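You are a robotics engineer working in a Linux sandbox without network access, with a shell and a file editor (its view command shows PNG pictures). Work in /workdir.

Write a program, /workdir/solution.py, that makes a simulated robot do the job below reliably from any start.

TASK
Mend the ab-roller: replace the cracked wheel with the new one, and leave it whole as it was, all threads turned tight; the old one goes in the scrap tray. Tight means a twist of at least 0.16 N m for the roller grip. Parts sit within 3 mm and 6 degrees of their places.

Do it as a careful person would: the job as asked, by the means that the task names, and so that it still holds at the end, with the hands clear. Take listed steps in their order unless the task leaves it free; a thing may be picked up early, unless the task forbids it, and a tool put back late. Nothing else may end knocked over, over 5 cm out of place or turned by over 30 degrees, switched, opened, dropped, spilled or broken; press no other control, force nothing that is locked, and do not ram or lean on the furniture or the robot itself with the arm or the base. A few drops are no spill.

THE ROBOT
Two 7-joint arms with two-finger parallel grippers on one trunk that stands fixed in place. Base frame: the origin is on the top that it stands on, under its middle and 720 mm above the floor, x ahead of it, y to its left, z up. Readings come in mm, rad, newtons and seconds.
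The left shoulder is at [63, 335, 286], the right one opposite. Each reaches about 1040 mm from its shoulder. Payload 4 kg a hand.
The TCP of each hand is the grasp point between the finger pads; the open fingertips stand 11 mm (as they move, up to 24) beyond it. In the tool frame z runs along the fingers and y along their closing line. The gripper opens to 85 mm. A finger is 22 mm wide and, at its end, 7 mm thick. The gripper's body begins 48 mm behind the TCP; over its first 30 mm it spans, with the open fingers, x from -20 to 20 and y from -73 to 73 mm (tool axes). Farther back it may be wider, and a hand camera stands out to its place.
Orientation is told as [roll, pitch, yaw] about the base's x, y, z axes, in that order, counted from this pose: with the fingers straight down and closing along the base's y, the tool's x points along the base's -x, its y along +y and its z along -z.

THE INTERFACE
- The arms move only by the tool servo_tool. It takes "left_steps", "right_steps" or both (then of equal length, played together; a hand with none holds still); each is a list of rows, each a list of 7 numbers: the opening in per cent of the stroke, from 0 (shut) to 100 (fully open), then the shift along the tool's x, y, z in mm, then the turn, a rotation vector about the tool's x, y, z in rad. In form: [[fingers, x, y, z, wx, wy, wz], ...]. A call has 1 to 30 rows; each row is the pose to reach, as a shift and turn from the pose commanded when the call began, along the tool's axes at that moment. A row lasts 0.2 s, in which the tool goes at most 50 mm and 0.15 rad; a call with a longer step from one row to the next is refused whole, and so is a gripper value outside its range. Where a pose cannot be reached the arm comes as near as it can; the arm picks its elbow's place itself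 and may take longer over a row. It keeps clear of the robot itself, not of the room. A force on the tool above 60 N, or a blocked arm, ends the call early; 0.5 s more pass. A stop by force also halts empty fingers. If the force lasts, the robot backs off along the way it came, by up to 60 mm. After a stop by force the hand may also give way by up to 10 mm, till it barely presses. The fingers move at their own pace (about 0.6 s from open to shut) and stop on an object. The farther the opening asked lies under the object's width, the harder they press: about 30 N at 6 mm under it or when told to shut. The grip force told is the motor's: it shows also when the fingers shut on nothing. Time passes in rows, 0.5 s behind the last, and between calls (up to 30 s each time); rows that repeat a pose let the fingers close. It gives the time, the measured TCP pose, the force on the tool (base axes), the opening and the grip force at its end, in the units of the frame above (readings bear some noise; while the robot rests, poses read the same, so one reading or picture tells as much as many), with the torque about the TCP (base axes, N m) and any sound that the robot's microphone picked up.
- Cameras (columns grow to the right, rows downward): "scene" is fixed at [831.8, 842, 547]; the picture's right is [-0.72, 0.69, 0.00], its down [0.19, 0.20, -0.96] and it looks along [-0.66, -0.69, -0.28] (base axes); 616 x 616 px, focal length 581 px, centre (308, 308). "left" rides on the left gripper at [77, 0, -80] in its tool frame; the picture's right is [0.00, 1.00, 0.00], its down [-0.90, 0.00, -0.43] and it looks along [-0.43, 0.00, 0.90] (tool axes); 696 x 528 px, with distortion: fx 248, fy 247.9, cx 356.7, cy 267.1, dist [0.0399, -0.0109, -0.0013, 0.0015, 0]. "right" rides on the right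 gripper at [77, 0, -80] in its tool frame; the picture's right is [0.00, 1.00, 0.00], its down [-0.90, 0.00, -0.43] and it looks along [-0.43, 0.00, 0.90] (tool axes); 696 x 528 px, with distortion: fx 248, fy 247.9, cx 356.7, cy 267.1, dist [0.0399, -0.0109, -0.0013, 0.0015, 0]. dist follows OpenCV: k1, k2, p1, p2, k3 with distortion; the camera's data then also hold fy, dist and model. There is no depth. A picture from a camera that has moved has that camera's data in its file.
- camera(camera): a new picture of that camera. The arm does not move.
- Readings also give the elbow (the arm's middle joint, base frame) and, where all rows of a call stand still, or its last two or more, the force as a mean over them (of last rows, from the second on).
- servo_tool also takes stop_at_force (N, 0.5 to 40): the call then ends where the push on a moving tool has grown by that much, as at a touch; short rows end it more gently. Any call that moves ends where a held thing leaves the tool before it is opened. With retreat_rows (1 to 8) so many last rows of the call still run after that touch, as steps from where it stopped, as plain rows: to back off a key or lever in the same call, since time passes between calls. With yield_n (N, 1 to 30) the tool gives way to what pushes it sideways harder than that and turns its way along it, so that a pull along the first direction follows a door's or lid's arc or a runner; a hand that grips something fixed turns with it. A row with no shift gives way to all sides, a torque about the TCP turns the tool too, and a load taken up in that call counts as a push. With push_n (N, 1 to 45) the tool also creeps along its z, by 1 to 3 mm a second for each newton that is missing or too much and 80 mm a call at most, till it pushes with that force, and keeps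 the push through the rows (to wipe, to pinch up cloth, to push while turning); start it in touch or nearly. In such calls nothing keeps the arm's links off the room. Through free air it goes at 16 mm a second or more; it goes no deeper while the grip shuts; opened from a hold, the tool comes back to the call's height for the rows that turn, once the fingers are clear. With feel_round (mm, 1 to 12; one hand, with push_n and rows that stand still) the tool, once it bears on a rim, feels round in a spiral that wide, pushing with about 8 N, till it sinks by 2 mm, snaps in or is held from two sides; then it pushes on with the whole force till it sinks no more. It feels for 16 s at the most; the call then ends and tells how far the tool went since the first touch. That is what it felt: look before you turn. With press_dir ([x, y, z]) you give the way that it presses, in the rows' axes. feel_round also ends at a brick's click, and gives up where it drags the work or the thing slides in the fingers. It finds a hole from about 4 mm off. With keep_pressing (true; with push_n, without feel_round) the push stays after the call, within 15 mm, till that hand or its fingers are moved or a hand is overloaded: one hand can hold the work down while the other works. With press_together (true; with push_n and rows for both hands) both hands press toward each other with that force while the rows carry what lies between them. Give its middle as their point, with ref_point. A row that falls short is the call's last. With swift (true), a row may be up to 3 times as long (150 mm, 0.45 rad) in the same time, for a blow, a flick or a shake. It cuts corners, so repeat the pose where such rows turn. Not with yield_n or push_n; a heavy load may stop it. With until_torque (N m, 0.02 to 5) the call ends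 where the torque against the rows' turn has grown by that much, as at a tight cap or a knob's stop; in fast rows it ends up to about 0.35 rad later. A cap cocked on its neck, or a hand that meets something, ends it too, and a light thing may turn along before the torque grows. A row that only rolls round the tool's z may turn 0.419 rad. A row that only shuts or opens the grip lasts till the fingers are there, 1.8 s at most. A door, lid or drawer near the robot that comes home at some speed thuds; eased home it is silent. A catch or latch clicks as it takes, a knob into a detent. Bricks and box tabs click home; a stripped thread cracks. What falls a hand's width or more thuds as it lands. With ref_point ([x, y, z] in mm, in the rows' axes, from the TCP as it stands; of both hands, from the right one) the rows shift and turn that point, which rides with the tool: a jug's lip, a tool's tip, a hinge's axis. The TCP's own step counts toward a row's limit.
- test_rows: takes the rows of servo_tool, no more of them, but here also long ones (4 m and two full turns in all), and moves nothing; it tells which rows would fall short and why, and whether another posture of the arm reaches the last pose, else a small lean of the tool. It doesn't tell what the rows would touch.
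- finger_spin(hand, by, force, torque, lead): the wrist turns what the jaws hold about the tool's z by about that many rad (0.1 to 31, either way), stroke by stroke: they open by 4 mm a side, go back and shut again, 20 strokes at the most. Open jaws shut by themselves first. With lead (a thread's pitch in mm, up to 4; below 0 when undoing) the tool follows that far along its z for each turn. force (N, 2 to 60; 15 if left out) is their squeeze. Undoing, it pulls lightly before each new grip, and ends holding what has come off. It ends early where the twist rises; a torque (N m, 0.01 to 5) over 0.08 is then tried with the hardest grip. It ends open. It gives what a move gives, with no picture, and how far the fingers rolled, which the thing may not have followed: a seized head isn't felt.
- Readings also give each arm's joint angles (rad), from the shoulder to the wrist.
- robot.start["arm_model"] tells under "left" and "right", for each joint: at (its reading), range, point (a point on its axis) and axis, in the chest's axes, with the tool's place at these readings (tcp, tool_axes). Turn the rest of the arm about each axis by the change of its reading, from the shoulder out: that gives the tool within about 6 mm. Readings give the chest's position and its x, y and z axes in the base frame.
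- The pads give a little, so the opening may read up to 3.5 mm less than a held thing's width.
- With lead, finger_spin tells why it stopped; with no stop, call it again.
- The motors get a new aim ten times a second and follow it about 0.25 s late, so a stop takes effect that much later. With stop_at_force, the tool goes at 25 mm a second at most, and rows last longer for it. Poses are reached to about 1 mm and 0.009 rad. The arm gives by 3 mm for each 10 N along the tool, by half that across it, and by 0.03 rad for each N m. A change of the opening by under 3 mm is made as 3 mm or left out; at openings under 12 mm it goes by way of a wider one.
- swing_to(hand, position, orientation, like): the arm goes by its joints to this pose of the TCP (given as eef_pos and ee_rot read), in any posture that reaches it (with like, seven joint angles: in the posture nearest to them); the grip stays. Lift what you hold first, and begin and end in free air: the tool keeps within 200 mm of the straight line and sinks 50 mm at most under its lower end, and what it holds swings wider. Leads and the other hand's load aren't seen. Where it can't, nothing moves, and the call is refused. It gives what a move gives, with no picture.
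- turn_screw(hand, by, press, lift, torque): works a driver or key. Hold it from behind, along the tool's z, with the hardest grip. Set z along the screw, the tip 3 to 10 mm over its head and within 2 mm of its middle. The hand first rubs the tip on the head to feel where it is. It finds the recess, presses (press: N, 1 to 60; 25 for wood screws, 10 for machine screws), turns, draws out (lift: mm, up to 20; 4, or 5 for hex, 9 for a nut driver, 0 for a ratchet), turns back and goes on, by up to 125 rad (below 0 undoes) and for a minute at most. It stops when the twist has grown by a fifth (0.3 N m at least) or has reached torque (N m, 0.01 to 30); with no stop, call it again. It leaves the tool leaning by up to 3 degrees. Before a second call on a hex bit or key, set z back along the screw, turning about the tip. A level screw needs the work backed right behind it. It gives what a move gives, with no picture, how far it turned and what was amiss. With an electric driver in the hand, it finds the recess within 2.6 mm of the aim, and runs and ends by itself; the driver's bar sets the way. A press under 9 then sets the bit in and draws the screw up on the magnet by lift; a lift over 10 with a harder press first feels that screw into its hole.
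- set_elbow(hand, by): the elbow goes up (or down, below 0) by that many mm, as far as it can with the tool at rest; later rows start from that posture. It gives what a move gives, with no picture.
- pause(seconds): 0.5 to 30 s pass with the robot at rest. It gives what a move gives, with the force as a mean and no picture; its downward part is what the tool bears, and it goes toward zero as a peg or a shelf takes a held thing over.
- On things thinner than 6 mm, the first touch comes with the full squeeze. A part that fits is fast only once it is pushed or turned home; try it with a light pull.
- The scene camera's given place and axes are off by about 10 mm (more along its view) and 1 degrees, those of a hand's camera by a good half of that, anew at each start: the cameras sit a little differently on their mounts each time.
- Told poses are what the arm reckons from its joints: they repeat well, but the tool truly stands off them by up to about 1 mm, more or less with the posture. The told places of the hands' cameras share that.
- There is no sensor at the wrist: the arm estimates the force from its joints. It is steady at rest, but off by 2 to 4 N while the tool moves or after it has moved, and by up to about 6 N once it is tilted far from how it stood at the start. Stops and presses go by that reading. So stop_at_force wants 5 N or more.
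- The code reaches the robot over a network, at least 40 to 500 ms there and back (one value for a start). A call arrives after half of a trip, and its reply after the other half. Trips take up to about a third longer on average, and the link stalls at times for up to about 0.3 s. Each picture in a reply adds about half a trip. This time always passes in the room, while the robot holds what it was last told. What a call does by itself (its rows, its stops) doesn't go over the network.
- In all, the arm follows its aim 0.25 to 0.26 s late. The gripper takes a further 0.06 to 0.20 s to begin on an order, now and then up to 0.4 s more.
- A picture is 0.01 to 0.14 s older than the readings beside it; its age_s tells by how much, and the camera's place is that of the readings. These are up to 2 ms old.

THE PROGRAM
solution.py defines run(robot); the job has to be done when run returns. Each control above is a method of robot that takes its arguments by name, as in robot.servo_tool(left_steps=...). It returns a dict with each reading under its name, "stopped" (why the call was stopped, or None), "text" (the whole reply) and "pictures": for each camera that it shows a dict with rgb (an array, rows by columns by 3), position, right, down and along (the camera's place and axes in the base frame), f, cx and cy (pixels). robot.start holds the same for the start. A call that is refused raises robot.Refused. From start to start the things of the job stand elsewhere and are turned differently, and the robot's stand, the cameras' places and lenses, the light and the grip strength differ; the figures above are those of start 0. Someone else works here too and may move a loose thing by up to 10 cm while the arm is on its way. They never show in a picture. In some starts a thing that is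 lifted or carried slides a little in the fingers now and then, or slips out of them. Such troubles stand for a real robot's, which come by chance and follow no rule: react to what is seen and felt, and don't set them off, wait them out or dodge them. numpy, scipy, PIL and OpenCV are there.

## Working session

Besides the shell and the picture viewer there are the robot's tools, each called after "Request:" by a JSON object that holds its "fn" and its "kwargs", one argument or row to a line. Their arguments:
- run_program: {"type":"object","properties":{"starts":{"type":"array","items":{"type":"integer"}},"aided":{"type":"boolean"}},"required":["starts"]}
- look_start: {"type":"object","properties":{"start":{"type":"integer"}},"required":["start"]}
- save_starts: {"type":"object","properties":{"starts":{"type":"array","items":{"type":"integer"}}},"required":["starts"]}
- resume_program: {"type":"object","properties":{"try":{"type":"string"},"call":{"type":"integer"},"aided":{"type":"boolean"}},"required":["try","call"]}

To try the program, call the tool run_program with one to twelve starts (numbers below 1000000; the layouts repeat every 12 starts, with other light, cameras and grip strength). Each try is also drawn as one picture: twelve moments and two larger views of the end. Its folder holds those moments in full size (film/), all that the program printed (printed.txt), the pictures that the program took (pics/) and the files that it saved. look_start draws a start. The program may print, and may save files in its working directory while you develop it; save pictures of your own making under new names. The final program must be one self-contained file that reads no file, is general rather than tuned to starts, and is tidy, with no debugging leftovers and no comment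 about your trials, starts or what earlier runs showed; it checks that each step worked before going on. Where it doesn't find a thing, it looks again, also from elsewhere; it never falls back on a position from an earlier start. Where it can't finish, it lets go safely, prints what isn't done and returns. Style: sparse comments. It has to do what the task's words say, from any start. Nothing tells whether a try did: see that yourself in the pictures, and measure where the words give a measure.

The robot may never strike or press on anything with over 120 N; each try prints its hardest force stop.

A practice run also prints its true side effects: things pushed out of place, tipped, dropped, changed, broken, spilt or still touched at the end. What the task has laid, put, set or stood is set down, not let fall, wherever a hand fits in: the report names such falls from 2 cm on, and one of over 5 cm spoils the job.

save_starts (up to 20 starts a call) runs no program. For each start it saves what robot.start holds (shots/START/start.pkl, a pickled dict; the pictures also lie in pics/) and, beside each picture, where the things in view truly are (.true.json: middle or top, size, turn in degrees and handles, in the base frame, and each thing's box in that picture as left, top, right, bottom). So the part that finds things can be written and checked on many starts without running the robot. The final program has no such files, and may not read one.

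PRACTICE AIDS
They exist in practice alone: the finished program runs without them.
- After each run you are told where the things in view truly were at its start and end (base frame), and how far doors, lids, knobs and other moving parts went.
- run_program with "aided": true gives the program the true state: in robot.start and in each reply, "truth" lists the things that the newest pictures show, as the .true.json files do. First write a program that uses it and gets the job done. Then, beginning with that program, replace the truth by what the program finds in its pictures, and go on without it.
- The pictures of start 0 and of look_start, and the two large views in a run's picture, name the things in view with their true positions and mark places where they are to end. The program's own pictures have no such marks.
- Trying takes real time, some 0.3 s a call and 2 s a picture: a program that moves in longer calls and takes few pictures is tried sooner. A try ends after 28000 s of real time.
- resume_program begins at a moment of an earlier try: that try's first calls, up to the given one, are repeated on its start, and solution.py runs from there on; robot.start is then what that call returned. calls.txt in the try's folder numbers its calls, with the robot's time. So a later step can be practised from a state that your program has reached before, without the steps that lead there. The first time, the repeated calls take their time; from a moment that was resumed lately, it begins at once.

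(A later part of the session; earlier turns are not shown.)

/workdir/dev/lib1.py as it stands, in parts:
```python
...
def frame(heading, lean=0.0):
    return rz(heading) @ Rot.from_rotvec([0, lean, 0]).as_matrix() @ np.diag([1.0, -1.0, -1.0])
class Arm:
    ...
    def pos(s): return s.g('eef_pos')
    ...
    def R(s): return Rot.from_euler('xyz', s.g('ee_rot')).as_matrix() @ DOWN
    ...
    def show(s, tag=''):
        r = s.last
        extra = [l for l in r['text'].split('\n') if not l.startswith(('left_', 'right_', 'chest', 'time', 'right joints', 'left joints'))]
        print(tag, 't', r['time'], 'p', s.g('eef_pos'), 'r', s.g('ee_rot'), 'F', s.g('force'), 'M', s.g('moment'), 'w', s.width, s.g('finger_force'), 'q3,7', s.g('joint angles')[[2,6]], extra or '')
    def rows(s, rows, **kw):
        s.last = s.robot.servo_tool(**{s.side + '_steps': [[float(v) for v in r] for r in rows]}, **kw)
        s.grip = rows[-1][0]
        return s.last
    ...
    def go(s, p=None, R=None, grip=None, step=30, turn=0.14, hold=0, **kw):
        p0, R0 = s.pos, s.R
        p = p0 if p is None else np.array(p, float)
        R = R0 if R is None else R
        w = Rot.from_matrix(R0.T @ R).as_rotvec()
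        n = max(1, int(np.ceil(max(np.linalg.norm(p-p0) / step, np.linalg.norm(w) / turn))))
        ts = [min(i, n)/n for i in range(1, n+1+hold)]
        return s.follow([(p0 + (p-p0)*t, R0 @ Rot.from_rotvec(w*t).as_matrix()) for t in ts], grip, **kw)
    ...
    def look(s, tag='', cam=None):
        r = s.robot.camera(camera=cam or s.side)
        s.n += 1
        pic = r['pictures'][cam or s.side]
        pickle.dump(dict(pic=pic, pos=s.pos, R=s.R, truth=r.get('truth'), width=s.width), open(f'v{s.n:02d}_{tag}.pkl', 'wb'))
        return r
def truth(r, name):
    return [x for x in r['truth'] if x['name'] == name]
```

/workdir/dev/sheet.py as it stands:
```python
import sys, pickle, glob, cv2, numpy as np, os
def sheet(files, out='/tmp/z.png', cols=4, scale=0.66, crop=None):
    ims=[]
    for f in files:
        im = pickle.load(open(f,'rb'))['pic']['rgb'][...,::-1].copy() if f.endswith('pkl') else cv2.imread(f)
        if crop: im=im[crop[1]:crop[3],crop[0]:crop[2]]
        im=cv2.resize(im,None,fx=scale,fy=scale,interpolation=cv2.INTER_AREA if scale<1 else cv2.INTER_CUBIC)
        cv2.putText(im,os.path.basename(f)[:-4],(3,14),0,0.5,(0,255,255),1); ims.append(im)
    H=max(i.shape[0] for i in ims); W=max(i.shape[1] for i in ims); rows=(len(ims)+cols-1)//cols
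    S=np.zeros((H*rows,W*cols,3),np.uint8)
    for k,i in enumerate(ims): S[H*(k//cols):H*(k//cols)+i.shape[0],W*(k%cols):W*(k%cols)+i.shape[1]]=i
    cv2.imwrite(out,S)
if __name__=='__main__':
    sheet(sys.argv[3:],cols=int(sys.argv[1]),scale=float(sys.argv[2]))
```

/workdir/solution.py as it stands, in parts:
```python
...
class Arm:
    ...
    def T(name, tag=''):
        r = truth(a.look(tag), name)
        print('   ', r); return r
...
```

```bash
cd /workdir; cat > dev/fit0.py <<'EOF'
import numpy as np, pickle, cv2, glob
from scipy.spatial.transform import Rotation as Rot
from scipy.optimize import least_squares
np.set_printoptions(suppress=True, precision=3, linewidth=200)
def project(pic, P, m):
    A=np.column_stack([pic['right'],pic['down'],pic['along']])
    o=pic['position']+A@m[:3]; A=A@Rot.from_rotvec(m[3:]).as_matrix()
    q=(P-o)@A; x=q[...,0]/q[...,2]; y=q[...,1]/q[...,2]
    k1,k2,p1,p2,k3=pic['dist']; r2=x*x+y*y; g=1+r2*(k1+r2*(k2+r2*k3))
    return np.stack([pic['f']*(x*g+2*p1*x*y+p2*(r2+2*x*x))+pic['cx'], pic['fy']*(y*g+p1*(r2+2*y*y)+2*p2*x*y)+pic['cy']],-1)
def back(pic, uv, z, m):
    A=np.column_stack([pic['right'],pic['down'],pic['along']])
    o=pic['position']+A@m[:3]; A=A@Rot.from_rotvec(m[3:]).as_matrix()
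    K=np.array([[pic['f'],0,pic['cx']],[0,pic['fy'],pic['cy']],[0,0,1]])
    n=cv2.undistortPoints(uv.reshape(-1,1,2).astype(float),K,np.array(pic['dist'])).reshape(-1,2)
    d=np.c_[n,np.ones(len(n))]@A.T
    return o+d*((z-o[2])/d[:,2])[:,None]
def edges(pic,c,r,m):
    im=pic['rgb'].astype(np.float32); ch=im[...,0]
    t=np.linspace(0,2*np.pi,120,endpoint=False); s=np.arange(-7,7.01,0.25)
    P=np.stack([c[0]+np.outer(np.cos(t),r+s),c[1]+np.outer(np.sin(t),r+s),np.full((len(t),len(s)),c[2])],-1)
    uv=project(pic,P,m).astype(np.float32)
    pr=cv2.remap(ch,uv[...,0],uv[...,1],cv2.INTER_CUBIC)
    pr=cv2.GaussianBlur(pr,(0,1),2.0) if False else cv2.sepFilter2D(pr,-1,cv2.getGaussianKernel(13,2.0),np.ones(1))
    g=-np.gradient(pr,axis=1); k=g.argmax(1); ok=(g.max(1)>0.4*np.median(g.max(1)))&(k>2)&(k<len(s)-3)
    return uv[np.arange(len(t)),k][ok]
V=[]
for f,key,z in [('004_start1/v01_high',0,148),('004_start1/v02_cal',0,148),('004_start1/v03_cal',0,148),('004_start1/v04_cal',0,148),('004_start1/v05_cal',0,148),('005_start1/v04_spacer',0,148),('005_start1/v05_spacergrip',0,148),
   ('004_start1/v01_high',1,0),('004_start1/v02_cal',1,0),('004_start1/v03_cal',1,0),('004_start1/v05_cal',1,0),('005_start1/v03_gripstand',1,0),('005_start1/v07_spacerstand',1,0),('006_start1/v06_hover',1,0)]:
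    V.append((pickle.load(open(f'runs/{f}.pkl','rb'))['pic'],key,z,f))
x=np.r_[np.zeros(6),150.3,-520,147,-744,66,22]
for it in range(3):
    E=[edges(p,[*x[6+2*k:8+2*k],z+x[11]],x[10],x[:6]) for p,k,z,f in V]
    def res(x,split=False):
        o=[np.linalg.norm(back(p,e,z+x[11],x[:6])[:,:2]-x[6+2*k:8+2*k],axis=1)-x[10] for (p,k,z,f),e in zip(V,E)]
        return o if split else np.r_[np.concatenate(o),(x[11]-22)*5]
    x=least_squares(res,x,loss='cauchy',f_scale=0.4,x_scale=[1,1,1,.01,.01,.01,1,1,1,1,1,1]).x; print(x)
for v,r in zip(V,res(x,True)): print(v[3],len(r),np.median(r).round(2),np.median(abs(r-np.median(r))).round(2))
for f in sorted(glob.glob('runs/004_start1/*.pkl')):
    d=pickle.load(open(f,'rb')); p=d['pic']; print(d['R'].T@(p['position']-d['pos']), d['R'].T@p['along'], d['R'].T@p['right'],p['age_s'])
EOF
python3 dev/fit0.py; python3 -c "
import sys; sys.path.insert(0,'dev')
from sheet import sheet; import glob
sheet([f for f in sorted(glob.glob('runs/006_start1/v*.pkl')) if int(f.split('/v')[1][:2]) in (3,6,7,12,13,15,16,17)],cols=4,scale=1.4,crop=(200,120,520,440))"
```

```text
[  -2.67    -1.429    5.771    0.009    0.004    0.004  149.968 -518.925  146.962 -742.201   67.663   21.998]
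[  -2.727   -1.317    5.298    0.01     0.004    0.003  149.935 -518.872  147.025 -742.627   67.939   21.998]
[  -2.73    -1.275    5.304    0.01     0.004    0.003  149.924 -518.86   147.017 -742.611   67.933   21.998]
004_start1/v01_high 120 0.32 0.23
004_start1/v02_cal 109 0.24 0.23
004_start1/v03_cal 103 -0.01 0.2
004_start1/v04_cal 103 0.0 0.02
004_start1/v05_cal 103 0.01 0.01
005_start1/v04_spacer 118 -0.12 0.11
005_start1/v05_spacergrip 101 -0.01 0.25
004_start1/v01_high 120 0.13 0.25
004_start1/v02_cal 120 0.3 0.27
004_start1/v03_cal 120 0.01 0.27
004_start1/v05_cal 120 -0.11 0.14
005_start1/v03_gripstand 120 -0.5 0.27
005_start1/v07_spacerstand 97 -0.28 0.48
006_start1/v06_hover 109 0.01 0.01
[ 76.454  -0.115 -80.295] [-0.431 -0.     0.902] [-0.001  1.    -0.   ] 0.036
[ 77.338  -0.353 -80.509] [-0.43  -0.     0.903] [-0.001  1.    -0.001] 0.038
[ 76.81   -0.592 -80.254] [-0.43   0.001  0.903] [ 0.001  1.    -0.001] 0.027
[ 76.201  -0.391 -80.068] [-0.431  0.002  0.902] [ 0.002  1.    -0.001] 0.032
[ 76.743   0.444 -80.453] [-0.429  0.001  0.903] [0.003 1.    0.001] 0.037
[ 77.26   -0.709 -79.746] [-0.431  0.     0.902] [0.002 1.    0.001] 0.041
```

View /tmp/z.png

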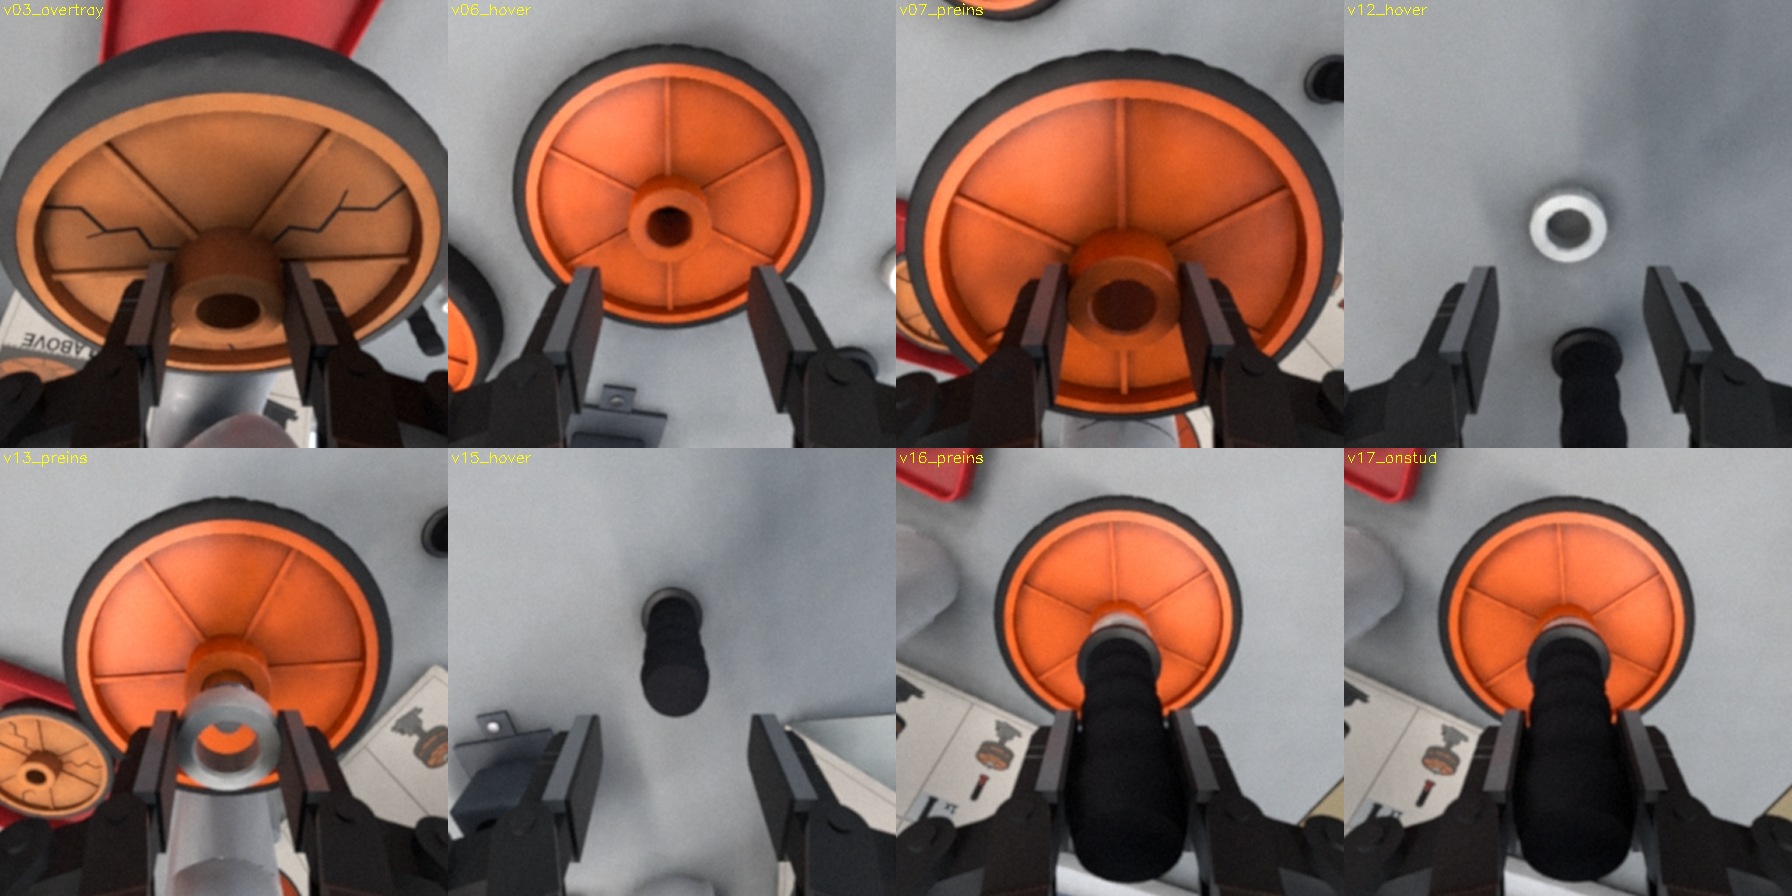

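```bash
cd /workdir; grep -n camera runs/006_start1/calls.txt | tail -17 | tr '\n' ' '; cat dev/lib1.py > solution.py; cat >> solution.py <<'EOF'
def run(robot):
    a = Arm(robot, 'right')
    c = np.array([150.3, -520]); z0 = a.pos[2]; R = frame(np.arctan2(a.R[1,0], a.R[0,0]))
    name = 'wheel' if a.width > 36 else 'white spacer' if a.width > 33 else 'roller grip'
    for off in ([2,0],[0,2.5],[-3,-1],[2.5,-3]):
        a.go([*(c+off), z0], R); a.go([*(c+off), z0-25], R, step=4, stop_at_force=6); print('touch', off, a.pos)
        a.rows([[0,0,0,0,0,0,0]]*3, push_n=8, feel_round=5); a.show('feel')
        print('   ', [(t['centre'], t['yaw'], t['tilt']) for t in truth(a.look('f'), name)])
        a.go([*a.pos[:2], z0], a.R, step=5)
EOF
```

```text
157:157 243.3 s camera 159:159 247.3 s camera 161:161 250.4 s camera 163:163 252.6 s camera 167:167 258.8 s camera 172:172 269.4 s camera 179:179 279.1 s camera 183:183 287.4 s camera 186:186 291.8 s camera 193:193 301.1 s camera 197:197 308.1 s camera 200:200 313.2 s camera 207:207 323.7 s camera 211:211 328.7 s camera 214:214 332.8 s camera 221:221 343.4 s camera 223:223 345.7 s camera 
```

Request:
{"fn": "resume_program", "kwargs": {
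  "try": "006_start1",
  "call": 179,
  "aided": true
}}

```text
start 1: the program ran to its end; ended at 358 s after 21 calls; force stops 0; side effects: ar wheel low is still touched; picture: runs/009_start1/film.png
truly, at the start (base frame, mm): wheel middle [147.0, -744.0, 18.0], turned -137.0 degrees; wheel middle [151.0, -520.0, 166.0], turned 90.0 degrees; white spacer middle [150.0, -520.0, 190.0], turned 90.0 degrees; roller grip middle [151.0, -520.0, 246.0], turned 90.0 degrees; cracked wheel middle [151.0, -520.0, 130.0], turned 90.0 degrees; scrap top [241.0, -270.0, 4.0], turned 90.0 degrees
truly, at the end (base frame, mm): wheel middle [151.0, -520.0, 230.0], turned -127.0 degrees; wheel middle [306.0, -631.0, 18.0], turned 103.0 degrees; white spacer middle [-1.0, -730.0, 6.0], turned 55.0 degrees; roller grip middle [1.0, -641.0, 50.0], turned -37.0 degrees; cracked wheel middle [240.0, -270.0, 22.0], turned 172.0 degrees; scrap top [240.0, -270.0, 4.0], turned 90.0 degrees; scrap tray middle [240.0, -270.0, 18.0], turned 90.0 degrees; leaflet middle [-145.0, -322.0, 133.0], turned 85.0 degrees
truly, parts that move: yellow prize box left inner wall turns from 90 (shut) to 0 (open) degrees: 0 at the start, 0 to 0 on the way, 0 at the end
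touch [2, 0] [ 151.9 -519.6  232.7]
feel t 295.3 p [ 150.4 -520.4  159. ] r [0.    0.007 2.016] F [ 2.3  1.  -0.3] M [ 0.12  0.16 -0.06] w 37.4 27.7 q3,7 [1.861 0.738] ['the right tool went since the first touch: [-1.0, -0.7, -0.2]', 'stopped in row 3 (right hand): it sank and bears again, or is held from two sides; the commanded pose is now the measured one']
    [([150.0, -521.0, 130.0], -123.0, 0), ([306.0, -631.0, 18.0], 103.0, 0)]
touch [0, 2.5] [ 150.5 -517.2  241.5]
feel t 315.8 p [ 150.9 -519.3  164.1] r [0.002 0.005 2.016] F [ 1.4 -3.2 -0.9] M [-0.06 -0.02  0.  ] w 37.4 27.7 q3,7 [1.904 0.724] 
    [([151.0, -520.0, 135.0], -124.0, 2), ([306.0, -631.0, 18.0], 103.0, 0)]
touch [-3, -1] [ 147.3 -520.9  241.2]
feel t 334.1 p [ 150.6 -519.1  161.5] r [-0.007 -0.009  2.007] F [ 1.1 -0.7 -1.1] M [ 0.02 -0.02  0.16] w 37.4 27.9 q3,7 [1.843 0.7  ] ['the right tool went since the first touch: [3.3, 1.7, -79.8]']
    [([151.0, -519.0, 133.0], -125.0, 1), ([306.0, -631.0, 18.0], 103.0, 0)]
touch [2.5, -3] [ 153.2 -523.5  241. ]
feel t 353.3 p [ 150.9 -520.3  161. ] r [-0.005  0.002  1.999] F [ 0.8  0.6 -2.1] M [-0.03  0.07  0.32] w 37.4 26.9 q3,7 [1.859 0.695] ['the right tool went since the first touch: [-1.1, 2.8, -66.4]']
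    [([151.0, -520.0, 133.0], -127.0, 2), ([306.0, -631.0, 18.0], 103.0, 0)]
```

Request:
{"fn": "resume_program", "kwargs": {
  "try": "006_start1",
  "call": 207,
  "aided": true
}}

```text
start 1: the program ran to its end; ended at 378 s after 21 calls; force stops 0; side effects: ar spacer is still touched; picture: runs/010_start1/film.png
truly, at the start (base frame, mm): wheel middle [147.0, -744.0, 18.0], turned -137.0 degrees; wheel middle [151.0, -520.0, 166.0], turned 90.0 degrees; white spacer middle [150.0, -520.0, 190.0], turned 90.0 degrees; roller grip middle [151.0, -520.0, 246.0], turned 90.0 degrees; cracked wheel middle [151.0, -520.0, 130.0], turned 90.0 degrees; scrap top [241.0, -270.0, 4.0], turned 90.0 degrees
truly, at the end (base frame, mm): wheel middle [150.0, -520.0, 130.0], turned -124.0 degrees; wheel middle [150.0, -520.0, 166.0], turned 89.0 degrees; white spacer middle [151.0, -520.0, 218.0], turned 80.0 degrees; roller grip middle [1.0, -641.0, 50.0], turned -37.0 degrees; cracked wheel middle [240.0, -270.0, 22.0], turned 172.0 degrees; scrap top [240.0, -270.0, 4.0], turned 90.0 degrees; scrap tray middle [240.0, -270.0, 18.0], turned 90.0 degrees; leaflet middle [-145.0, -322.0, 133.0], turned 85.0 degrees
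touch [2, 0] [ 152.1 -519.9  217.8]
feel t 331.6 p [ 150.8 -519.9  208.8] r [-0.005  0.002  2.019] F [1.3 0.3 1.5] M [-0.02  0.2  -0.03] w 34.3 27.7 q3,7 [ 0.984 -0.351] ['the right tool went since the first touch: [-0.8, 0.5, -8.4]', 'stopped in row 3 (right hand): it sank and bears again, or is held from two sides; the commanded pose is now the measured one']
    [([151.0, -520.0, 190.0], 87.0, 0)]
touch [0, 2.5] [ 149.9 -518.7  210.9]
feel t 353.9 p [ 150.9 -519.9  207.7] r [ 0.016 -0.009  2.056] F [-7.1  6.4  7.6] M [0.09 0.02 0.02] w 33.5 27.9 q3,7 [ 0.969 -0.297] ['the right tool went since the first touch: [0.3, -1.0, -0.8]']
    [([151.0, -521.0, 190.0], 83.0, 1)]
touch [-3, -1] [ 147.1 -521.1  218.1]
feel t 363.7 p [ 149.4 -518.7  207.8] r [-0.003  0.     2.018] F [1.2 0.3 0.5] M [0.01 0.13 0.04] w 33.5 28.1 q3,7 [ 0.951 -0.319] ['the right tool went since the first touch: [2.0, 2.5, -10.1]', 'stopped in row 3 (right hand): it sank and bears again, or is held from two sides; the commanded pose is now the measured one']
    [([150.0, -519.0, 190.0], 81.0, 0)]
touch [2.5, -3] [ 152.7 -523.6  218.3]
feel t 375.7 p [ 150.9 -519.3  207.7] r [ 0.003 -0.005  2.007] F [ 0.6 -0.6  0.7] M [ 0.29 -0.05  0.06] w 33.1 28.2 q3,7 [ 0.941 -0.314] ['the right tool went since the first touch: [-1.8, 4.2, -10.3]', 'stopped in row 3 (right hand): it sank and bears again, or is held from two sides; the commanded pose is now the measured one']
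    [([151.0, -520.0, 190.0], 80.0, 0)]
```

Request:
{"fn": "resume_program", "kwargs": {
  "try": "006_start1",
  "call": 221,
  "aided": true
}}

```text
start 1: the program ran to its end; ended at 403 s after 21 calls; force stops 0; side effects: ar grip is still touched; picture: runs/011_start1/film.png
truly, at the start (base frame, mm): wheel middle [147.0, -744.0, 18.0], turned -137.0 degrees; wheel middle [151.0, -520.0, 166.0], turned 90.0 degrees; white spacer middle [150.0, -520.0, 190.0], turned 90.0 degrees; roller grip middle [151.0, -520.0, 246.0], turned 90.0 degrees; cracked wheel middle [151.0, -520.0, 130.0], turned 90.0 degrees; scrap top [241.0, -270.0, 4.0], turned 90.0 degrees
truly, at the end (base frame, mm): wheel middle [150.0, -520.0, 130.0], turned -123.0 degrees; wheel middle [150.0, -520.0, 166.0], turned 90.0 degrees; white spacer middle [151.0, -521.0, 190.0], turned 88.0 degrees; roller grip middle [151.0, -520.0, 260.0], turned 89.0 degrees; cracked wheel middle [240.0, -270.0, 22.0], turned 172.0 degrees; scrap top [240.0, -270.0, 4.0], turned 90.0 degrees; scrap tray middle [240.0, -270.0, 18.0], turned 90.0 degrees; leaflet middle [-145.0, -322.0, 133.0], turned 85.0 degrees
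touch [2, 0] [ 151.2 -519.3  283.5]
feel t 364.2 p [ 150.6 -518.6  283.2] r [ 0.002  0.002 -2.689] F [1.1 1.1 7. ] M [-0.11 -0.08 -0.04] w 31.6 27.7 q3,7 [0.888 0.73 ] ['the right tool went since the first touch: [-1.0, 0.9, -0.3]']
    [([150.0, -519.0, 254.0], 90.0, 0)]
touch [0, 2.5] [ 150.9 -519.2  283.9]
feel t 374.0 p [ 151.1 -519.2  283.8] r [-0.003 -0.005 -2.684] F [-0.2 -0.3  0.1] M [-0.11 -0.07  0.11] w 31.6 27.6 q3,7 [0.899 0.742] ['the right tool went since the first touch: [0.2, -0.1, -0.1]', 'stopped in row 3 (right hand): it sank and bears again, or is held from two sides; the commanded pose is now the measured one']
    [([151.0, -520.0, 253.0], 90.0, 0)]
touch [-3, -1] [ 147.7 -521.   286.7]
feel t 388.8 p [ 151.4 -519.   283.5] r [ 0.002 -0.01  -2.695] F [1.  2.  0.9] M [ 0.07  0.01 -0.04] w 31.6 27.9 q3,7 [0.89  0.742] ['the right tool went since the first touch: [3.4, 2.1, -3.2]', 'stopped in row 3 (right hand): it sank and bears again, or is held from two sides; the commanded pose is now the measured one']
    [([150.0, -520.0, 253.0], 90.0, 0)]
touch [2.5, -3] [ 152.6 -523.   286.6]
feel t 401.4 p [ 151.3 -519.2  283.4] r [ 0.    -0.01  -2.693] F [ 1.3  0.9 -0.8] M [-0.05  0.09  0.07] w 31.6 27.3 q3,7 [0.892 0.752] ['the right tool went since the first touch: [-1.5, 3.9, -3.0]', 'stopped in row 3 (right hand): it sank and bears again, or is held from two sides; the commanded pose is now the measured one']
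    [([150.0, -520.0, 253.0], 89.0, 0)]
```

```bash
cd /workdir; python3 -c "
import pickle,numpy as np,cv2
for s in (1,2,3,6,7,8,10,11):
    d=pickle.load(open(f'shots/{s}/start.pkl','rb')); p=d['pictures']
    print(s,d['right_eef_pos'],p['right']['position'],d['arm_model']['right']['tcp'],p['right']['along'],p['right']['f'],p['right']['rgb'].shape,p['scene']['f'],p['scene'].get('dist'))
out=[]
for s,side in ((6,'right'),(6,'left'),(4,'left'),(5,'left')):
    d=pickle.load(open(f'shots/{s}/start.pkl','rb')); p=d['pictures']['scene']; t=np.array(d[side+'_eef_pos'])
    def pr(P):
        q=P-p['position']; return np.array([q@p['right'],q@p['down']])/(q@p['along'])*p['f']+[p['cx'],p['cy']]
    c=pr(t+[0,0,110]); k=560/np.linalg.norm(pr(t+[0,0,290])-pr(t+[0,0,-40]))
    M=np.array([[k,0,225-k*c[0]],[0,k,280-k*c[1]]]); im=cv2.warpAffine(p['rgb'][...,::-1],M,(450,560),flags=cv2.INTER_CUBIC); im=(255*(im/255)**0.6).astype(np.uint8)
    for x in range(-100,101,50):
        for z in range(0,251,50):
            u=M@[*pr(t+[-x,0,z]),1]; cv2.circle(im,(int(u[0]),int(u[1])),2,(0,0,255),-1)
    out.append(im)
cv2.imwrite('/tmp/z.png',np.hstack(out))
"
```

```text
1 [62.0, -676.3, 451.3] [ -15.  -675.9  531.5] [62.0, -676.5, 165.6] [ 4.305e-01  6.000e-04 -9.026e-01] 248.0 (528, 696, 3) 846.2 None
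2 [62.1, -676.3, 451.3] [ -15.1 -675.6  531.8] [62.2, -676.4, 165.8] [ 4.299e-01 -1.000e-04 -9.029e-01] 248.0 (528, 696, 3) 722.6 None
3 [61.8, -676.6, 451.4] [ -13.9 -676.8  531.7] [62.0, -676.6, 165.6] [ 4.310e-01 -8.000e-04 -9.024e-01] 248.0 (528, 696, 3) 846.2 None
6 [61.8, -676.5, 451.4] [ -15.4 -675.8  531. ] [62.0, -676.5, 165.6] [ 0.4299 -0.001  -0.9029] 248.0 (528, 696, 3) 846.2 None
7 [62.6, -676.8, 451.5] [ -14.4 -675.6  531.9] [62.8, -676.7, 165.8] [ 0.4318  0.0013 -0.902 ] 248.0 (528, 696, 3) 846.2 None
8 [62.1, -677.2, 451.2] [ -15.7 -677.7  531.5] [62.1, -677.1, 165.4] [ 0.431  -0.0015 -0.9024] 248.0 (528, 696, 3) 846.2 None
10 [61.9, -677.1, 452.0] [ -15.6 -677.3  532.1] [61.8, -677.0, 166.1] [ 0.4297 -0.0013 -0.9029] 248.0 (528, 696, 3) 682.6 None
11 [62.4, -676.5, 450.7] [ -13.5 -676.9  531.2] [62.4, -676.5, 165.0] [ 0.4292  0.0033 -0.9032] 248.0 (528, 696, 3) 749.6 None
```

View /tmp/z.png

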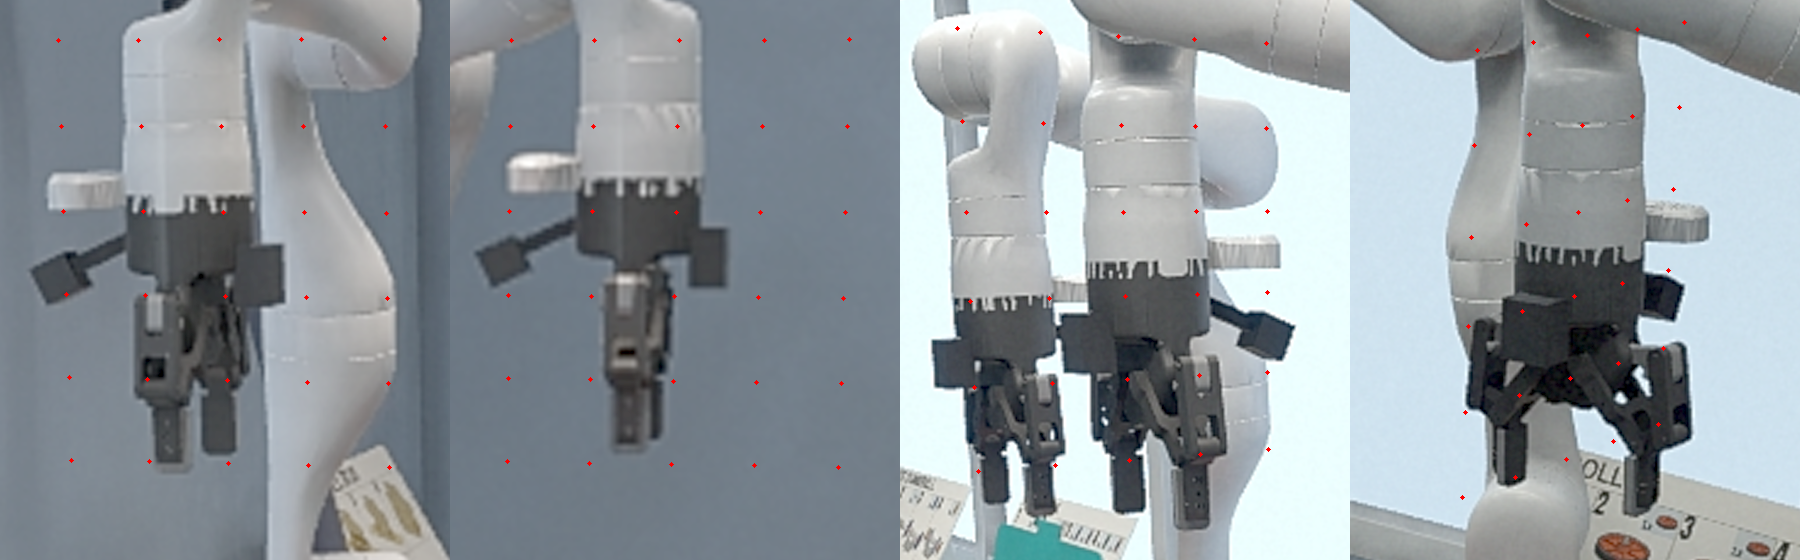

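Request:
{"fn": "save_starts", "kwargs": {
  "starts": [12,13,14,15,16,17,18,19,20,21,22,23,24,25,26,27,28,29,30,31]
}}

```text
shots/12: start.pkl, pics/000_scene.true.json, pics/000_right.true.json, pics/000_left.true.json
shots/13: start.pkl, pics/000_scene.true.json, pics/000_right.true.json, pics/000_left.true.json
shots/14: start.pkl, pics/000_scene.true.json, pics/000_right.true.json, pics/000_left.true.json
shots/15: start.pkl, pics/000_scene.true.json, pics/000_right.true.json, pics/000_left.true.json
shots/16: start.pkl, pics/000_scene.true.json, pics/000_right.true.json, pics/000_left.true.json
shots/17: start.pkl, pics/000_scene.true.json, pics/000_right.true.json, pics/000_left.true.json
shots/18: start.pkl, pics/000_scene.true.json, pics/000_right.true.json, pics/000_left.true.json
shots/19: start.pkl, pics/000_scene.true.json, pics/000_right.true.json, pics/000_left.true.json
shots/20: start.pkl, pics/000_scene.true.json, pics/000_right.true.json, pics/000_left.true.json
shots/21: start.pkl, pics/000_scene.true.json, pics/000_right.true.json, pics/000_left.true.json
shots/22: start.pkl, pics/000_scene.true.json, pics/000_right.true.json, pics/000_left.true.json
shots/23: start.pkl, pics/000_scene.true.json, pics/000_right.true.json, pics/000_left.true.json
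shots/24: start.pkl, pics/000_scene.true.json, pics/000_right.true.json, pics/000_left.true.json
shots/25: start.pkl, pics/000_scene.true.json, pics/000_right.true.json, pics/000_left.true.json
shots/26: start.pkl, pics/000_scene.true.json, pics/000_right.true.json, pics/000_left.true.json
shots/27: start.pkl, pics/000_scene.true.json, pics/000_right.true.json, pics/000_left.true.json
shots/28: start.pkl, pics/000_scene.true.json, pics/000_right.true.json, pics/000_left.true.json
shots/29: start.pkl, pics/000_scene.true.json, pics/000_right.true.json, pics/000_left.true.json
shots/30: start.pkl, pics/000_scene.true.json, pics/000_right.true.json, pics/000_left.true.json
shots/31: start.pkl, pics/000_scene.true.json, pics/000_right.true.json, pics/000_left.true.json
```

```bash
cd /workdir; cat > dev/p1_vision.py <<'EOF'
"""Mend the ab-roller: strip the axle, scrap the cracked wheel, rebuild it with the new one.

Lengths are in mm, angles in rad. A part's pose is its foot (the middle of its
underside) and its axis.
"""
from dataclasses import dataclass, field
from functools import cached_property

import cv2
import numpy as np
from scipy import ndimage
from scipy.optimize import least_squares
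from scipy.spatial.transform import Rotation

UP = np.array([0.0, 0.0, 1.0])
RIM_RADIUS, RIM_HEIGHT = 68.0, 22.0
LOWEST_SEAT, STUD_TOP = 112.0, 206.0
TRAY_HALF, TRAY_HEIGHT, TRAY_FLOOR = 95.0, 35.0, 4.0
PITCH = 1.75


class Retry(Exception):
    """A step did not work, and may be tried again."""


class GiveUp(Exception):
    """The job cannot be finished."""


def unit(v):
    return v / np.linalg.norm(v, axis=-1, keepdims=True)


def wrap(angle):
    return (angle + np.pi) % (2 * np.pi) - np.pi


def turn(rotvec):
    return Rotation.from_rotvec(rotvec).as_matrix()


def turn_between(a, b):
    return Rotation.from_matrix(a.T @ b).as_rotvec()


def at(place, z):
    return np.array([place[0], place[1], z], float)


def apart(a, b):
    return np.linalg.norm(np.asarray(a)[..., :2] - np.asarray(b)[..., :2], axis=-1)


def grid(centre, half, step, z):
    span = np.arange(-half, half + step / 2, step)
    x, y = np.meshgrid(centre[0] + span, centre[1] + span, indexing="ij")
    return np.stack([x, y, np.full_like(x, z)], -1)


# ---------------------------------------------------------------- parts

def arc(height, radius, first, last, count, outward=1):
    """Outline rows of height, radius, angle from the camera's side, and which way is out."""
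    return [(height, radius, a, outward) for a in np.radians(np.linspace(first, last, count))]


@dataclass(eq=False)
class Kind:
    colour: str
    radius: float
    height: float
    held_width: float
    outline: np.ndarray
    band: float


WHEEL = Kind("orange", 75, 36, 37.4, np.array(arc(RIM_HEIGHT, RIM_RADIUS, 0, 355, 72)), 3.5)
SPACER = Kind("white", 17.3, 12, 34.3, np.array(
    arc(12, 17.3, 80, 280, 24) + arc(12, 10, -100, 100, 14, -1)), 3.0)
GRIP = Kind("black", 21, 100, 31.7, np.array(
    arc(97, 15.5, 100, 260, 14) + arc(1, 20.5, -70, 70, 10)
    + [row for z in range(30, 95, 6) for row in arc(z, 15.5, -80, 80, 2)]), 4.0)


# ---------------------------------------------------------------- seeing

class View:
    """One picture with its camera's geometry; mount corrects the told place and axes."""

    def __init__(self, picture, mount=None):
        self.picture = picture
        self.mount = np.zeros(6) if mount is None else mount
        self.lens = np.array([[picture["f"], 0, picture["cx"]],
                              [0, picture.get("fy", picture["f"]), picture["cy"]], [0, 0, 1]])
        self.dist = np.array(picture.get("dist", np.zeros(5)), float)
        rgb = cv2.GaussianBlur(picture["rgb"].astype(np.float32), (0, 0), 0.7)
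        high, low = rgb.max(2), rgb.min(2)
        grey = (low > 0.78 * high) & (low > 60) & (high < 235)
        tint = np.median(rgb[grey], axis=0) if grey.sum() > 2000 else np.full(3, 150, np.float32)
        self.rgb = rgb / tint
        self.clear = np.ones(rgb.shape[:2], np.float32)

    def camera(self):
        axes = np.column_stack([self.picture[k] for k in ("right", "down", "along")])
        return self.picture["position"] + axes @ self.mount[:3], axes @ turn(self.mount[3:])

    def project(self, points):
        origin, axes = self.camera()
        local = (points - origin) @ axes
        depth = np.maximum(local[..., 2], 0.45 * np.hypot(local[..., 0], local[..., 1]) + 1e-6)
        x, y = local[..., 0] / depth, local[..., 1] / depth
        k1, k2, p1, p2, k3 = self.dist
        rr = x * x + y * y
        gain = 1 + rr * (k1 + rr * (k2 + rr * k3))
        bent = np.stack([x * gain + 2 * p1 * x * y + p2 * (rr + 2 * x * x),
                         y * gain + 2 * p2 * x * y + p1 * (rr + 2 * y * y)], -1)
        return bent * self.lens.diagonal()[:2] + self.lens[:2, 2]

    def cast(self, pixels, through, normal):
        """Where the pixels' rays meet the planes through the given points."""
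        origin, axes = self.camera()
        flat = cv2.undistortPoints(pixels.reshape(-1, 1, 2), self.lens, self.dist).reshape(-1, 2)
        rays = np.column_stack([flat, np.ones(len(flat))]) @ axes.T
        return origin + rays * (((through - origin) @ normal) / (rays @ normal))[:, None]

    def sample(self, image, points, order=1):
        pixels = self.project(points)
        return ndimage.map_coordinates(image, [pixels[..., 1], pixels[..., 0]], order=order)

    def hide(self, points):
        hull = cv2.convexHull(self.project(points).round().astype(np.int32))
        cv2.fillConvexPoly(self.clear, hull, 0)

    def _hue_mask(self, lowest, highest):
        r, g, b = self.rgb.transpose(2, 0, 1)
        hue = (g - b) / np.maximum(r - b, 1e-3)
        mask = (r - b > 0.42 * r) & (r > 0.42) & (hue > lowest) & (hue < highest)
        return mask.astype(np.float32)

    @cached_property
    def orange(self):
        return self._hue_mask(0.13, 0.58)

    @cached_property
    def red(self):
        return self._hue_mask(-0.25, 0.11)

    @cached_property
    def black(self):
        return (self.rgb.max(2) < 0.48).astype(np.float32) * self.clear

    @cached_property
    def white(self):
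        level = self.rgb.min(2)
        around = cv2.medianBlur(np.clip(level * 128, 0, 255).astype(np.uint8), 71) / 128
        return np.clip((level - around) / 0.25, 0, 1).astype(np.float32) * (level > 0.7)

    def contrast(self, kind):
        """An image in which the part is brighter than what lies round it."""
        if kind is WHEEL:
            return self.rgb[..., 0]
        return self.rgb.min(2) if kind is SPACER else -self.rgb.max(2)


def outline(view, kind, foot, axis=UP, every=1):
    """Outline points and outward directions for one foot or an array of feet."""
    height, radius, angle, sign = (c[:, None] for c in kind.outline[::every].T)
    side = unit(np.cross(axis, view.camera()[0] - foot) + 1e-9)[..., None, :]
    radial = np.cos(angle) * np.cross(side, axis) + np.sin(angle) * side
    return foot[..., None, :] + height * axis + radius * radial, sign * radial


def likeness(view, kind, feet, axis=UP):
    """From 1, where the part's colour ends just at its outline, down to 0 or less."""
    points, out = outline(view, kind, feet, axis, every=2 if kind is WHEEL else 1)
    mask = getattr(view, kind.colour)
    inner, outer = points - kind.band * out, points + kind.band * out
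    seen = view.sample(view.clear, outer, 0)
    agree = (view.sample(mask, inner) - view.sample(mask, outer)) * seen
    return agree.sum(-1) / np.maximum(seen.sum(-1), 0.6 * seen.shape[-1])


def candidates(view, kind, around, half, z, least=0.5):
    """Likely feet of upright parts at height z, with their likeness, the best first."""
    feet = grid(around, half, 0.7 * kind.band, z).reshape(-1, 3)
    points, out = outline(view, kind, feet, every=len(kind.outline) // 4)
    inner = view.sample(getattr(view, kind.colour), points - kind.band * out, 0)
    feet = feet[inner.mean(-1) > 0.45]
    scores = likeness(view, kind, feet)
    found = []
    while len(feet) and scores.max() > least and len(found) < 5:
        best = feet[scores.argmax()]
        found.append((best, scores.max()))
        keep = apart(feet, best) > 1.5 * kind.radius
        feet, scores = feet[keep], scores[keep]
    return found


def trace(view, kind, foot, axis, reach):
    """The edge pixels near the expected outline, and the outline rows they belong to."""
    points, out = outline(view, kind, foot, axis)
    shifts = np.linspace(-reach, reach, 41)
    lines = points[:, None] + shifts[:, None] * out[:, None]
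    fall = -ndimage.gaussian_filter1d(view.sample(view.contrast(kind), lines), 2, order=1)
    index = np.arange(len(points))
    peak = fall[:, 1:-1].argmax(1) + 1
    before, top, after = (fall[index, peak + k] for k in (-1, 0, 1))
    fine = np.clip(0.5 * (after - before) / np.maximum(2 * top - before - after, 1e-9), -1, 1)
    edge = points + (shifts[peak] + fine * reach / 20)[:, None] * out
    good = (top > max(0.35 * np.percentile(top, 75), 0.003)) & (abs(peak - 20) < 18)
    good &= view.sample(view.clear, edge + 2 * out) * view.sample(view.clear, edge - 2 * out) > 0.99
    if kind is WHEEL:
        good &= view.sample(view.orange, edge - 3 * out) > view.sample(view.orange, edge + 3 * out)
    return view.project(edge[good]), kind.outline[good]


def misfit(view, edges, foot, axis):
    pixels, rows = edges
    centres = foot + rows[:, :1] * axis
    return np.linalg.norm(view.cast(pixels, centres, axis) - centres, axis=1) - rows[:, 1]


def fit(view, kind, foot, axis=UP, freedoms=2, reach=6.0):
    """Refine x, y, then z, then the tilt, as far as freedoms goes. None if it isn't there."""
    def pose(values):
        full = np.concatenate([values, np.zeros(5 - freedoms)])
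        return foot + full[:3], turn([full[3] / 100, full[4] / 100, 0]) @ axis

    values = np.zeros(freedoms)
    for span in (reach, (reach + 3) / 2, 3.0):
        edges = trace(view, kind, *pose(values), span)
        if len(edges[0]) < 0.35 * len(kind.outline):
            return None
        result = least_squares(lambda v: misfit(view, edges, *pose(v)), values,
                               loss="soft_l1", f_scale=0.4)
        values = result.x
    return pose(values) if (abs(result.fun) < 1.2).sum() > 0.45 * len(kind.outline) else None


def roller_candidates(view):
    """Places where a wheel is seen at the upper seat with the black grip above it."""
    seat = LOWEST_SEAT + WHEEL.height
    found = []
    for foot, score in candidates(view, WHEEL, (200, 0), 1100, seat, 0.3):
        column = foot + np.outer(np.linspace(70, 135, 8), UP)
        found.append((foot, score * view.sample(view.black, column).mean()))
    return sorted((f for f in found if f[1] > 0.2), key=lambda f: -f[1])
EOF
cat > dev/t_scene.py <<'EOF'
import sys,pickle,json,time; sys.path.insert(0,'dev')
from p1_vision import *
np.set_printoptions(suppress=True, precision=1, linewidth=200)
for s in range(32):
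    d=pickle.load(open(f'shots/{s}/start.pkl','rb')); T=json.load(open(f'shots/{s}/pics/000_scene.true.json'))['things']
    t0=time.time(); v=View(d['pictures']['scene']); c=roller_candidates(v); t1=time.time()-t0
    g=[t for t in T if t['name']=='roller grip'][0]['centre']; n=[t for t in T if t['name']=='wheel' and t['centre'][2]<50][0]['centre']
    w=candidates(v,WHEEL,g,500,0,0.3)
    print(s,f'{t1:.1f}s',g[:2],n[:2],[(str(f[:2]-g[:2]),round(float(sc),2)) for f,sc in c],'|',[(str(f[:2]-n[:2]),round(float(sc),2)) for f,sc in w])
EOF
python3 dev/t_scene.py
```

```text
0 1.3s [151.0, -20.0] [231.0, -156.0] [('[ 5.  15.2]', 0.57)] | [('[ 0.6 13.3]', 0.7), ('[-577.5  562.1]', 0.35)]
1 0.7s [151.0, -520.0] [147.0, -744.0] [('[-22.    0.7]', 0.58)] | [('[-28.1  -4.1]', 0.58)]
2 1.0s [150.0, -520.0] [77.0, -733.0] [('[ 1.1 12.9]', 0.92)] | [('[-0.7 16.8]', 1.0), ('[ 21.3 198.1]', 0.34)]
3 0.7s [150.0, -520.0] [119.0, -779.0] [('[23.1  0.7]', 0.91), ('[ 630.7 -222.3]', 0.23), ('[601.3 -55.7]', 0.21)] | [('[23.4  4. ]', 1.0), ('[-18.2 381.3]', 0.33)]
4 0.8s [150.0, -20.0] [310.0, -249.0] [('[18.2 86.2]', 0.64)] | [('[  6.4 106.3]', 0.64), ('[-336.6  -35.8]', 0.38), ('[-525.3  630.6]', 0.33), ('[-432.2  696.7]', 0.33)]
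5 0.7s [151.0, -520.0] [173.0, -729.0] [('[39.3 49.7]', 0.73)] | [('[39.  59.3]', 0.89), ('[-228.    17.7]', 0.32)]
6 1.0s [150.0, -520.0] [273.0, -584.0] [('[-28.3  35. ]', 0.41)] | [('[-25.2  51.5]', 0.4)]
7 0.6s [150.0, -520.0] [140.0, -767.0] [('[ 35.4 -21.4]', 0.92)] | [('[ 36.7 -12.9]', 1.0), ('[-44.1 310.5]', 0.37)]
8 1.1s [150.0, -520.0] [158.0, -731.0] [('[-13.6  -6.7]', 0.73), ('[518.  174.6]', 0.32), ('[ 429.8 -254.1]', 0.22)] | [('[-13.1  -4.8]', 0.9), ('[464.6 593. ]', 0.34), ('[-116.   281.8]', 0.31)]
9 0.7s [150.0, -20.0] [149.0, -167.0] [('[-70.  -33.8]', 0.37)] | [('[-58.  -22.3]', 0.4)]
10 1.0s [151.0, -520.0] [109.0, -746.0] [('[-2.4 30.1]', 0.73), ('[433.7  88.9]', 0.25)] | [('[-4.8 29.8]', 0.92), ('[460.7 412. ]', 0.38), ('[-31.7 323.8]', 0.31)]
11 0.7s [201.0, -570.0] [195.0, -798.0] [('[11.3  6.6]', 0.83)] | [('[10.7  7.3]', 0.76), ('[-48.1 230.2]', 0.34)]
12 0.9s [151.0, -20.0] [231.0, -156.0] [('[  2.5 -26.5]', 0.52)] | [('[  5.5 -33.3]', 0.51), ('[-288.5  598.8]', 0.44)]
13 0.7s [150.0, -520.0] [147.0, -744.0] [('[-23.4  -6.7]', 0.84)] | [('[-19.3  -6.5]', 0.95), ('[473.2 713.8]', 0.39), ('[495.2 451.6]', 0.34), ('[-90.3 316.9]', 0.32), ('[377.6 -38.4]', 0.3)]
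14 1.0s [150.0, -520.0] [77.0, -733.0] [('[-3.8  3.1]', 0.9)] | [('[-5.6  2.1]', 0.91), ('[  9.1 278.9]', 0.33)]
15 0.6s [150.0, -520.0] [119.0, -779.0] [('[15.8 52.1]', 0.85)] | [('[479.1 543. ]', 0.35)]
16 1.0s [150.0, -20.0] [310.0, -249.0] [('[6.  0.5]', 0.53)] | [('[ 3.9 -1.5]', 0.51)]
17 0.7s [151.0, -520.0] [173.0, -729.0] [('[ 0.1 15.4]', 0.87)] | [('[ 2.3 20.1]', 0.88), ('[-277.   537.1]', 0.45), ('[-142.3  147.5]', 0.31)]
18 1.1s [151.0, -520.0] [273.0, -584.0] [('[-39.1   3.1]', 0.48)] | [('[-46.3   5. ]', 0.53), ('[350.6 482.7]', 0.35), ('[-274.1  147.1]', 0.31), ('[316.3 279.4]', 0.3)]
19 0.7s [150.0, -520.0] [140.0, -767.0] [('[-3.8 -4.2]', 0.67)] | [('[-9.8 -5.6]', 0.7)]
20 1.0s [150.0, -520.0] [158.0, -731.0] [('[13.3  8. ]', 0.82)] | [('[11.4  9.9]', 0.79), ('[-40.1 193.6]', 0.33)]
21 0.6s [150.0, -20.0] [149.0, -167.0] [('[-13.6 -11.8]', 0.54)] | [('[-16.4 -14.9]', 0.52)]
22 1.0s [150.0, -520.0] [109.0, -746.0] [('[-28.3  -1.8]', 0.55)] | [('[-25.4  -4.5]', 0.85), ('[-59.7 299.3]', 0.31)]
23 0.6s [200.0, -570.0] [195.0, -798.0] [('[ 2.5 -8.1]', 0.89)] | [('[ 2.3 -9.9]', 0.78), ('[-49.1 203.3]', 0.35)]
24 0.9s [151.0, -20.0] [231.0, -156.0] [('[14.8 15.2]', 0.73)] | [('[10.4  5.9]', 0.7)]
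25 0.7s [150.0, -520.0] [147.0, -744.0] [('[15.8 17.8]', 0.66)] | [('[12.6 13.1]', 0.65)]
26 0.9s [150.0, -520.0] [77.0, -733.0] [('[20.7 -6.7]', 0.62), ('[ 424.9 -455. ]', 0.41)] | [('[18.9 -5.3]', 0.93), ('[ 469.7 -181.7]', 0.37), ('[ 33.6 330.4]', 0.34), ('[555.4 176. ]', 0.31)]
27 0.6s [150.0, -520.0] [119.0, -779.0] [] | [('[25.9 -0.9]', 0.47)]
28 0.7s [151.0, -20.0] [310.0, -249.0] [('[ 7.4 -6.9]', 0.49)] | [('[ 4.9 -8.9]', 0.5)]
29 0.8s [151.0, -520.0] [173.0, -729.0] [('[ 5.  10.5]', 0.83)] | [('[ 7.2 10.3]', 0.78), ('[-267.2  534.6]', 0.42)]
30 0.6s [150.0, -520.0] [273.0, -584.0] [('[-13.6  10.5]', 0.46)] | [('[-20.3   7.4]', 0.52)]
31 1.0s [150.0, -520.0] [140.0, -767.0] [('[20.7  3.1]', 0.69)] | [('[19.6  4.2]', 0.76), ('[-19.6 214.9]', 0.32)]
```

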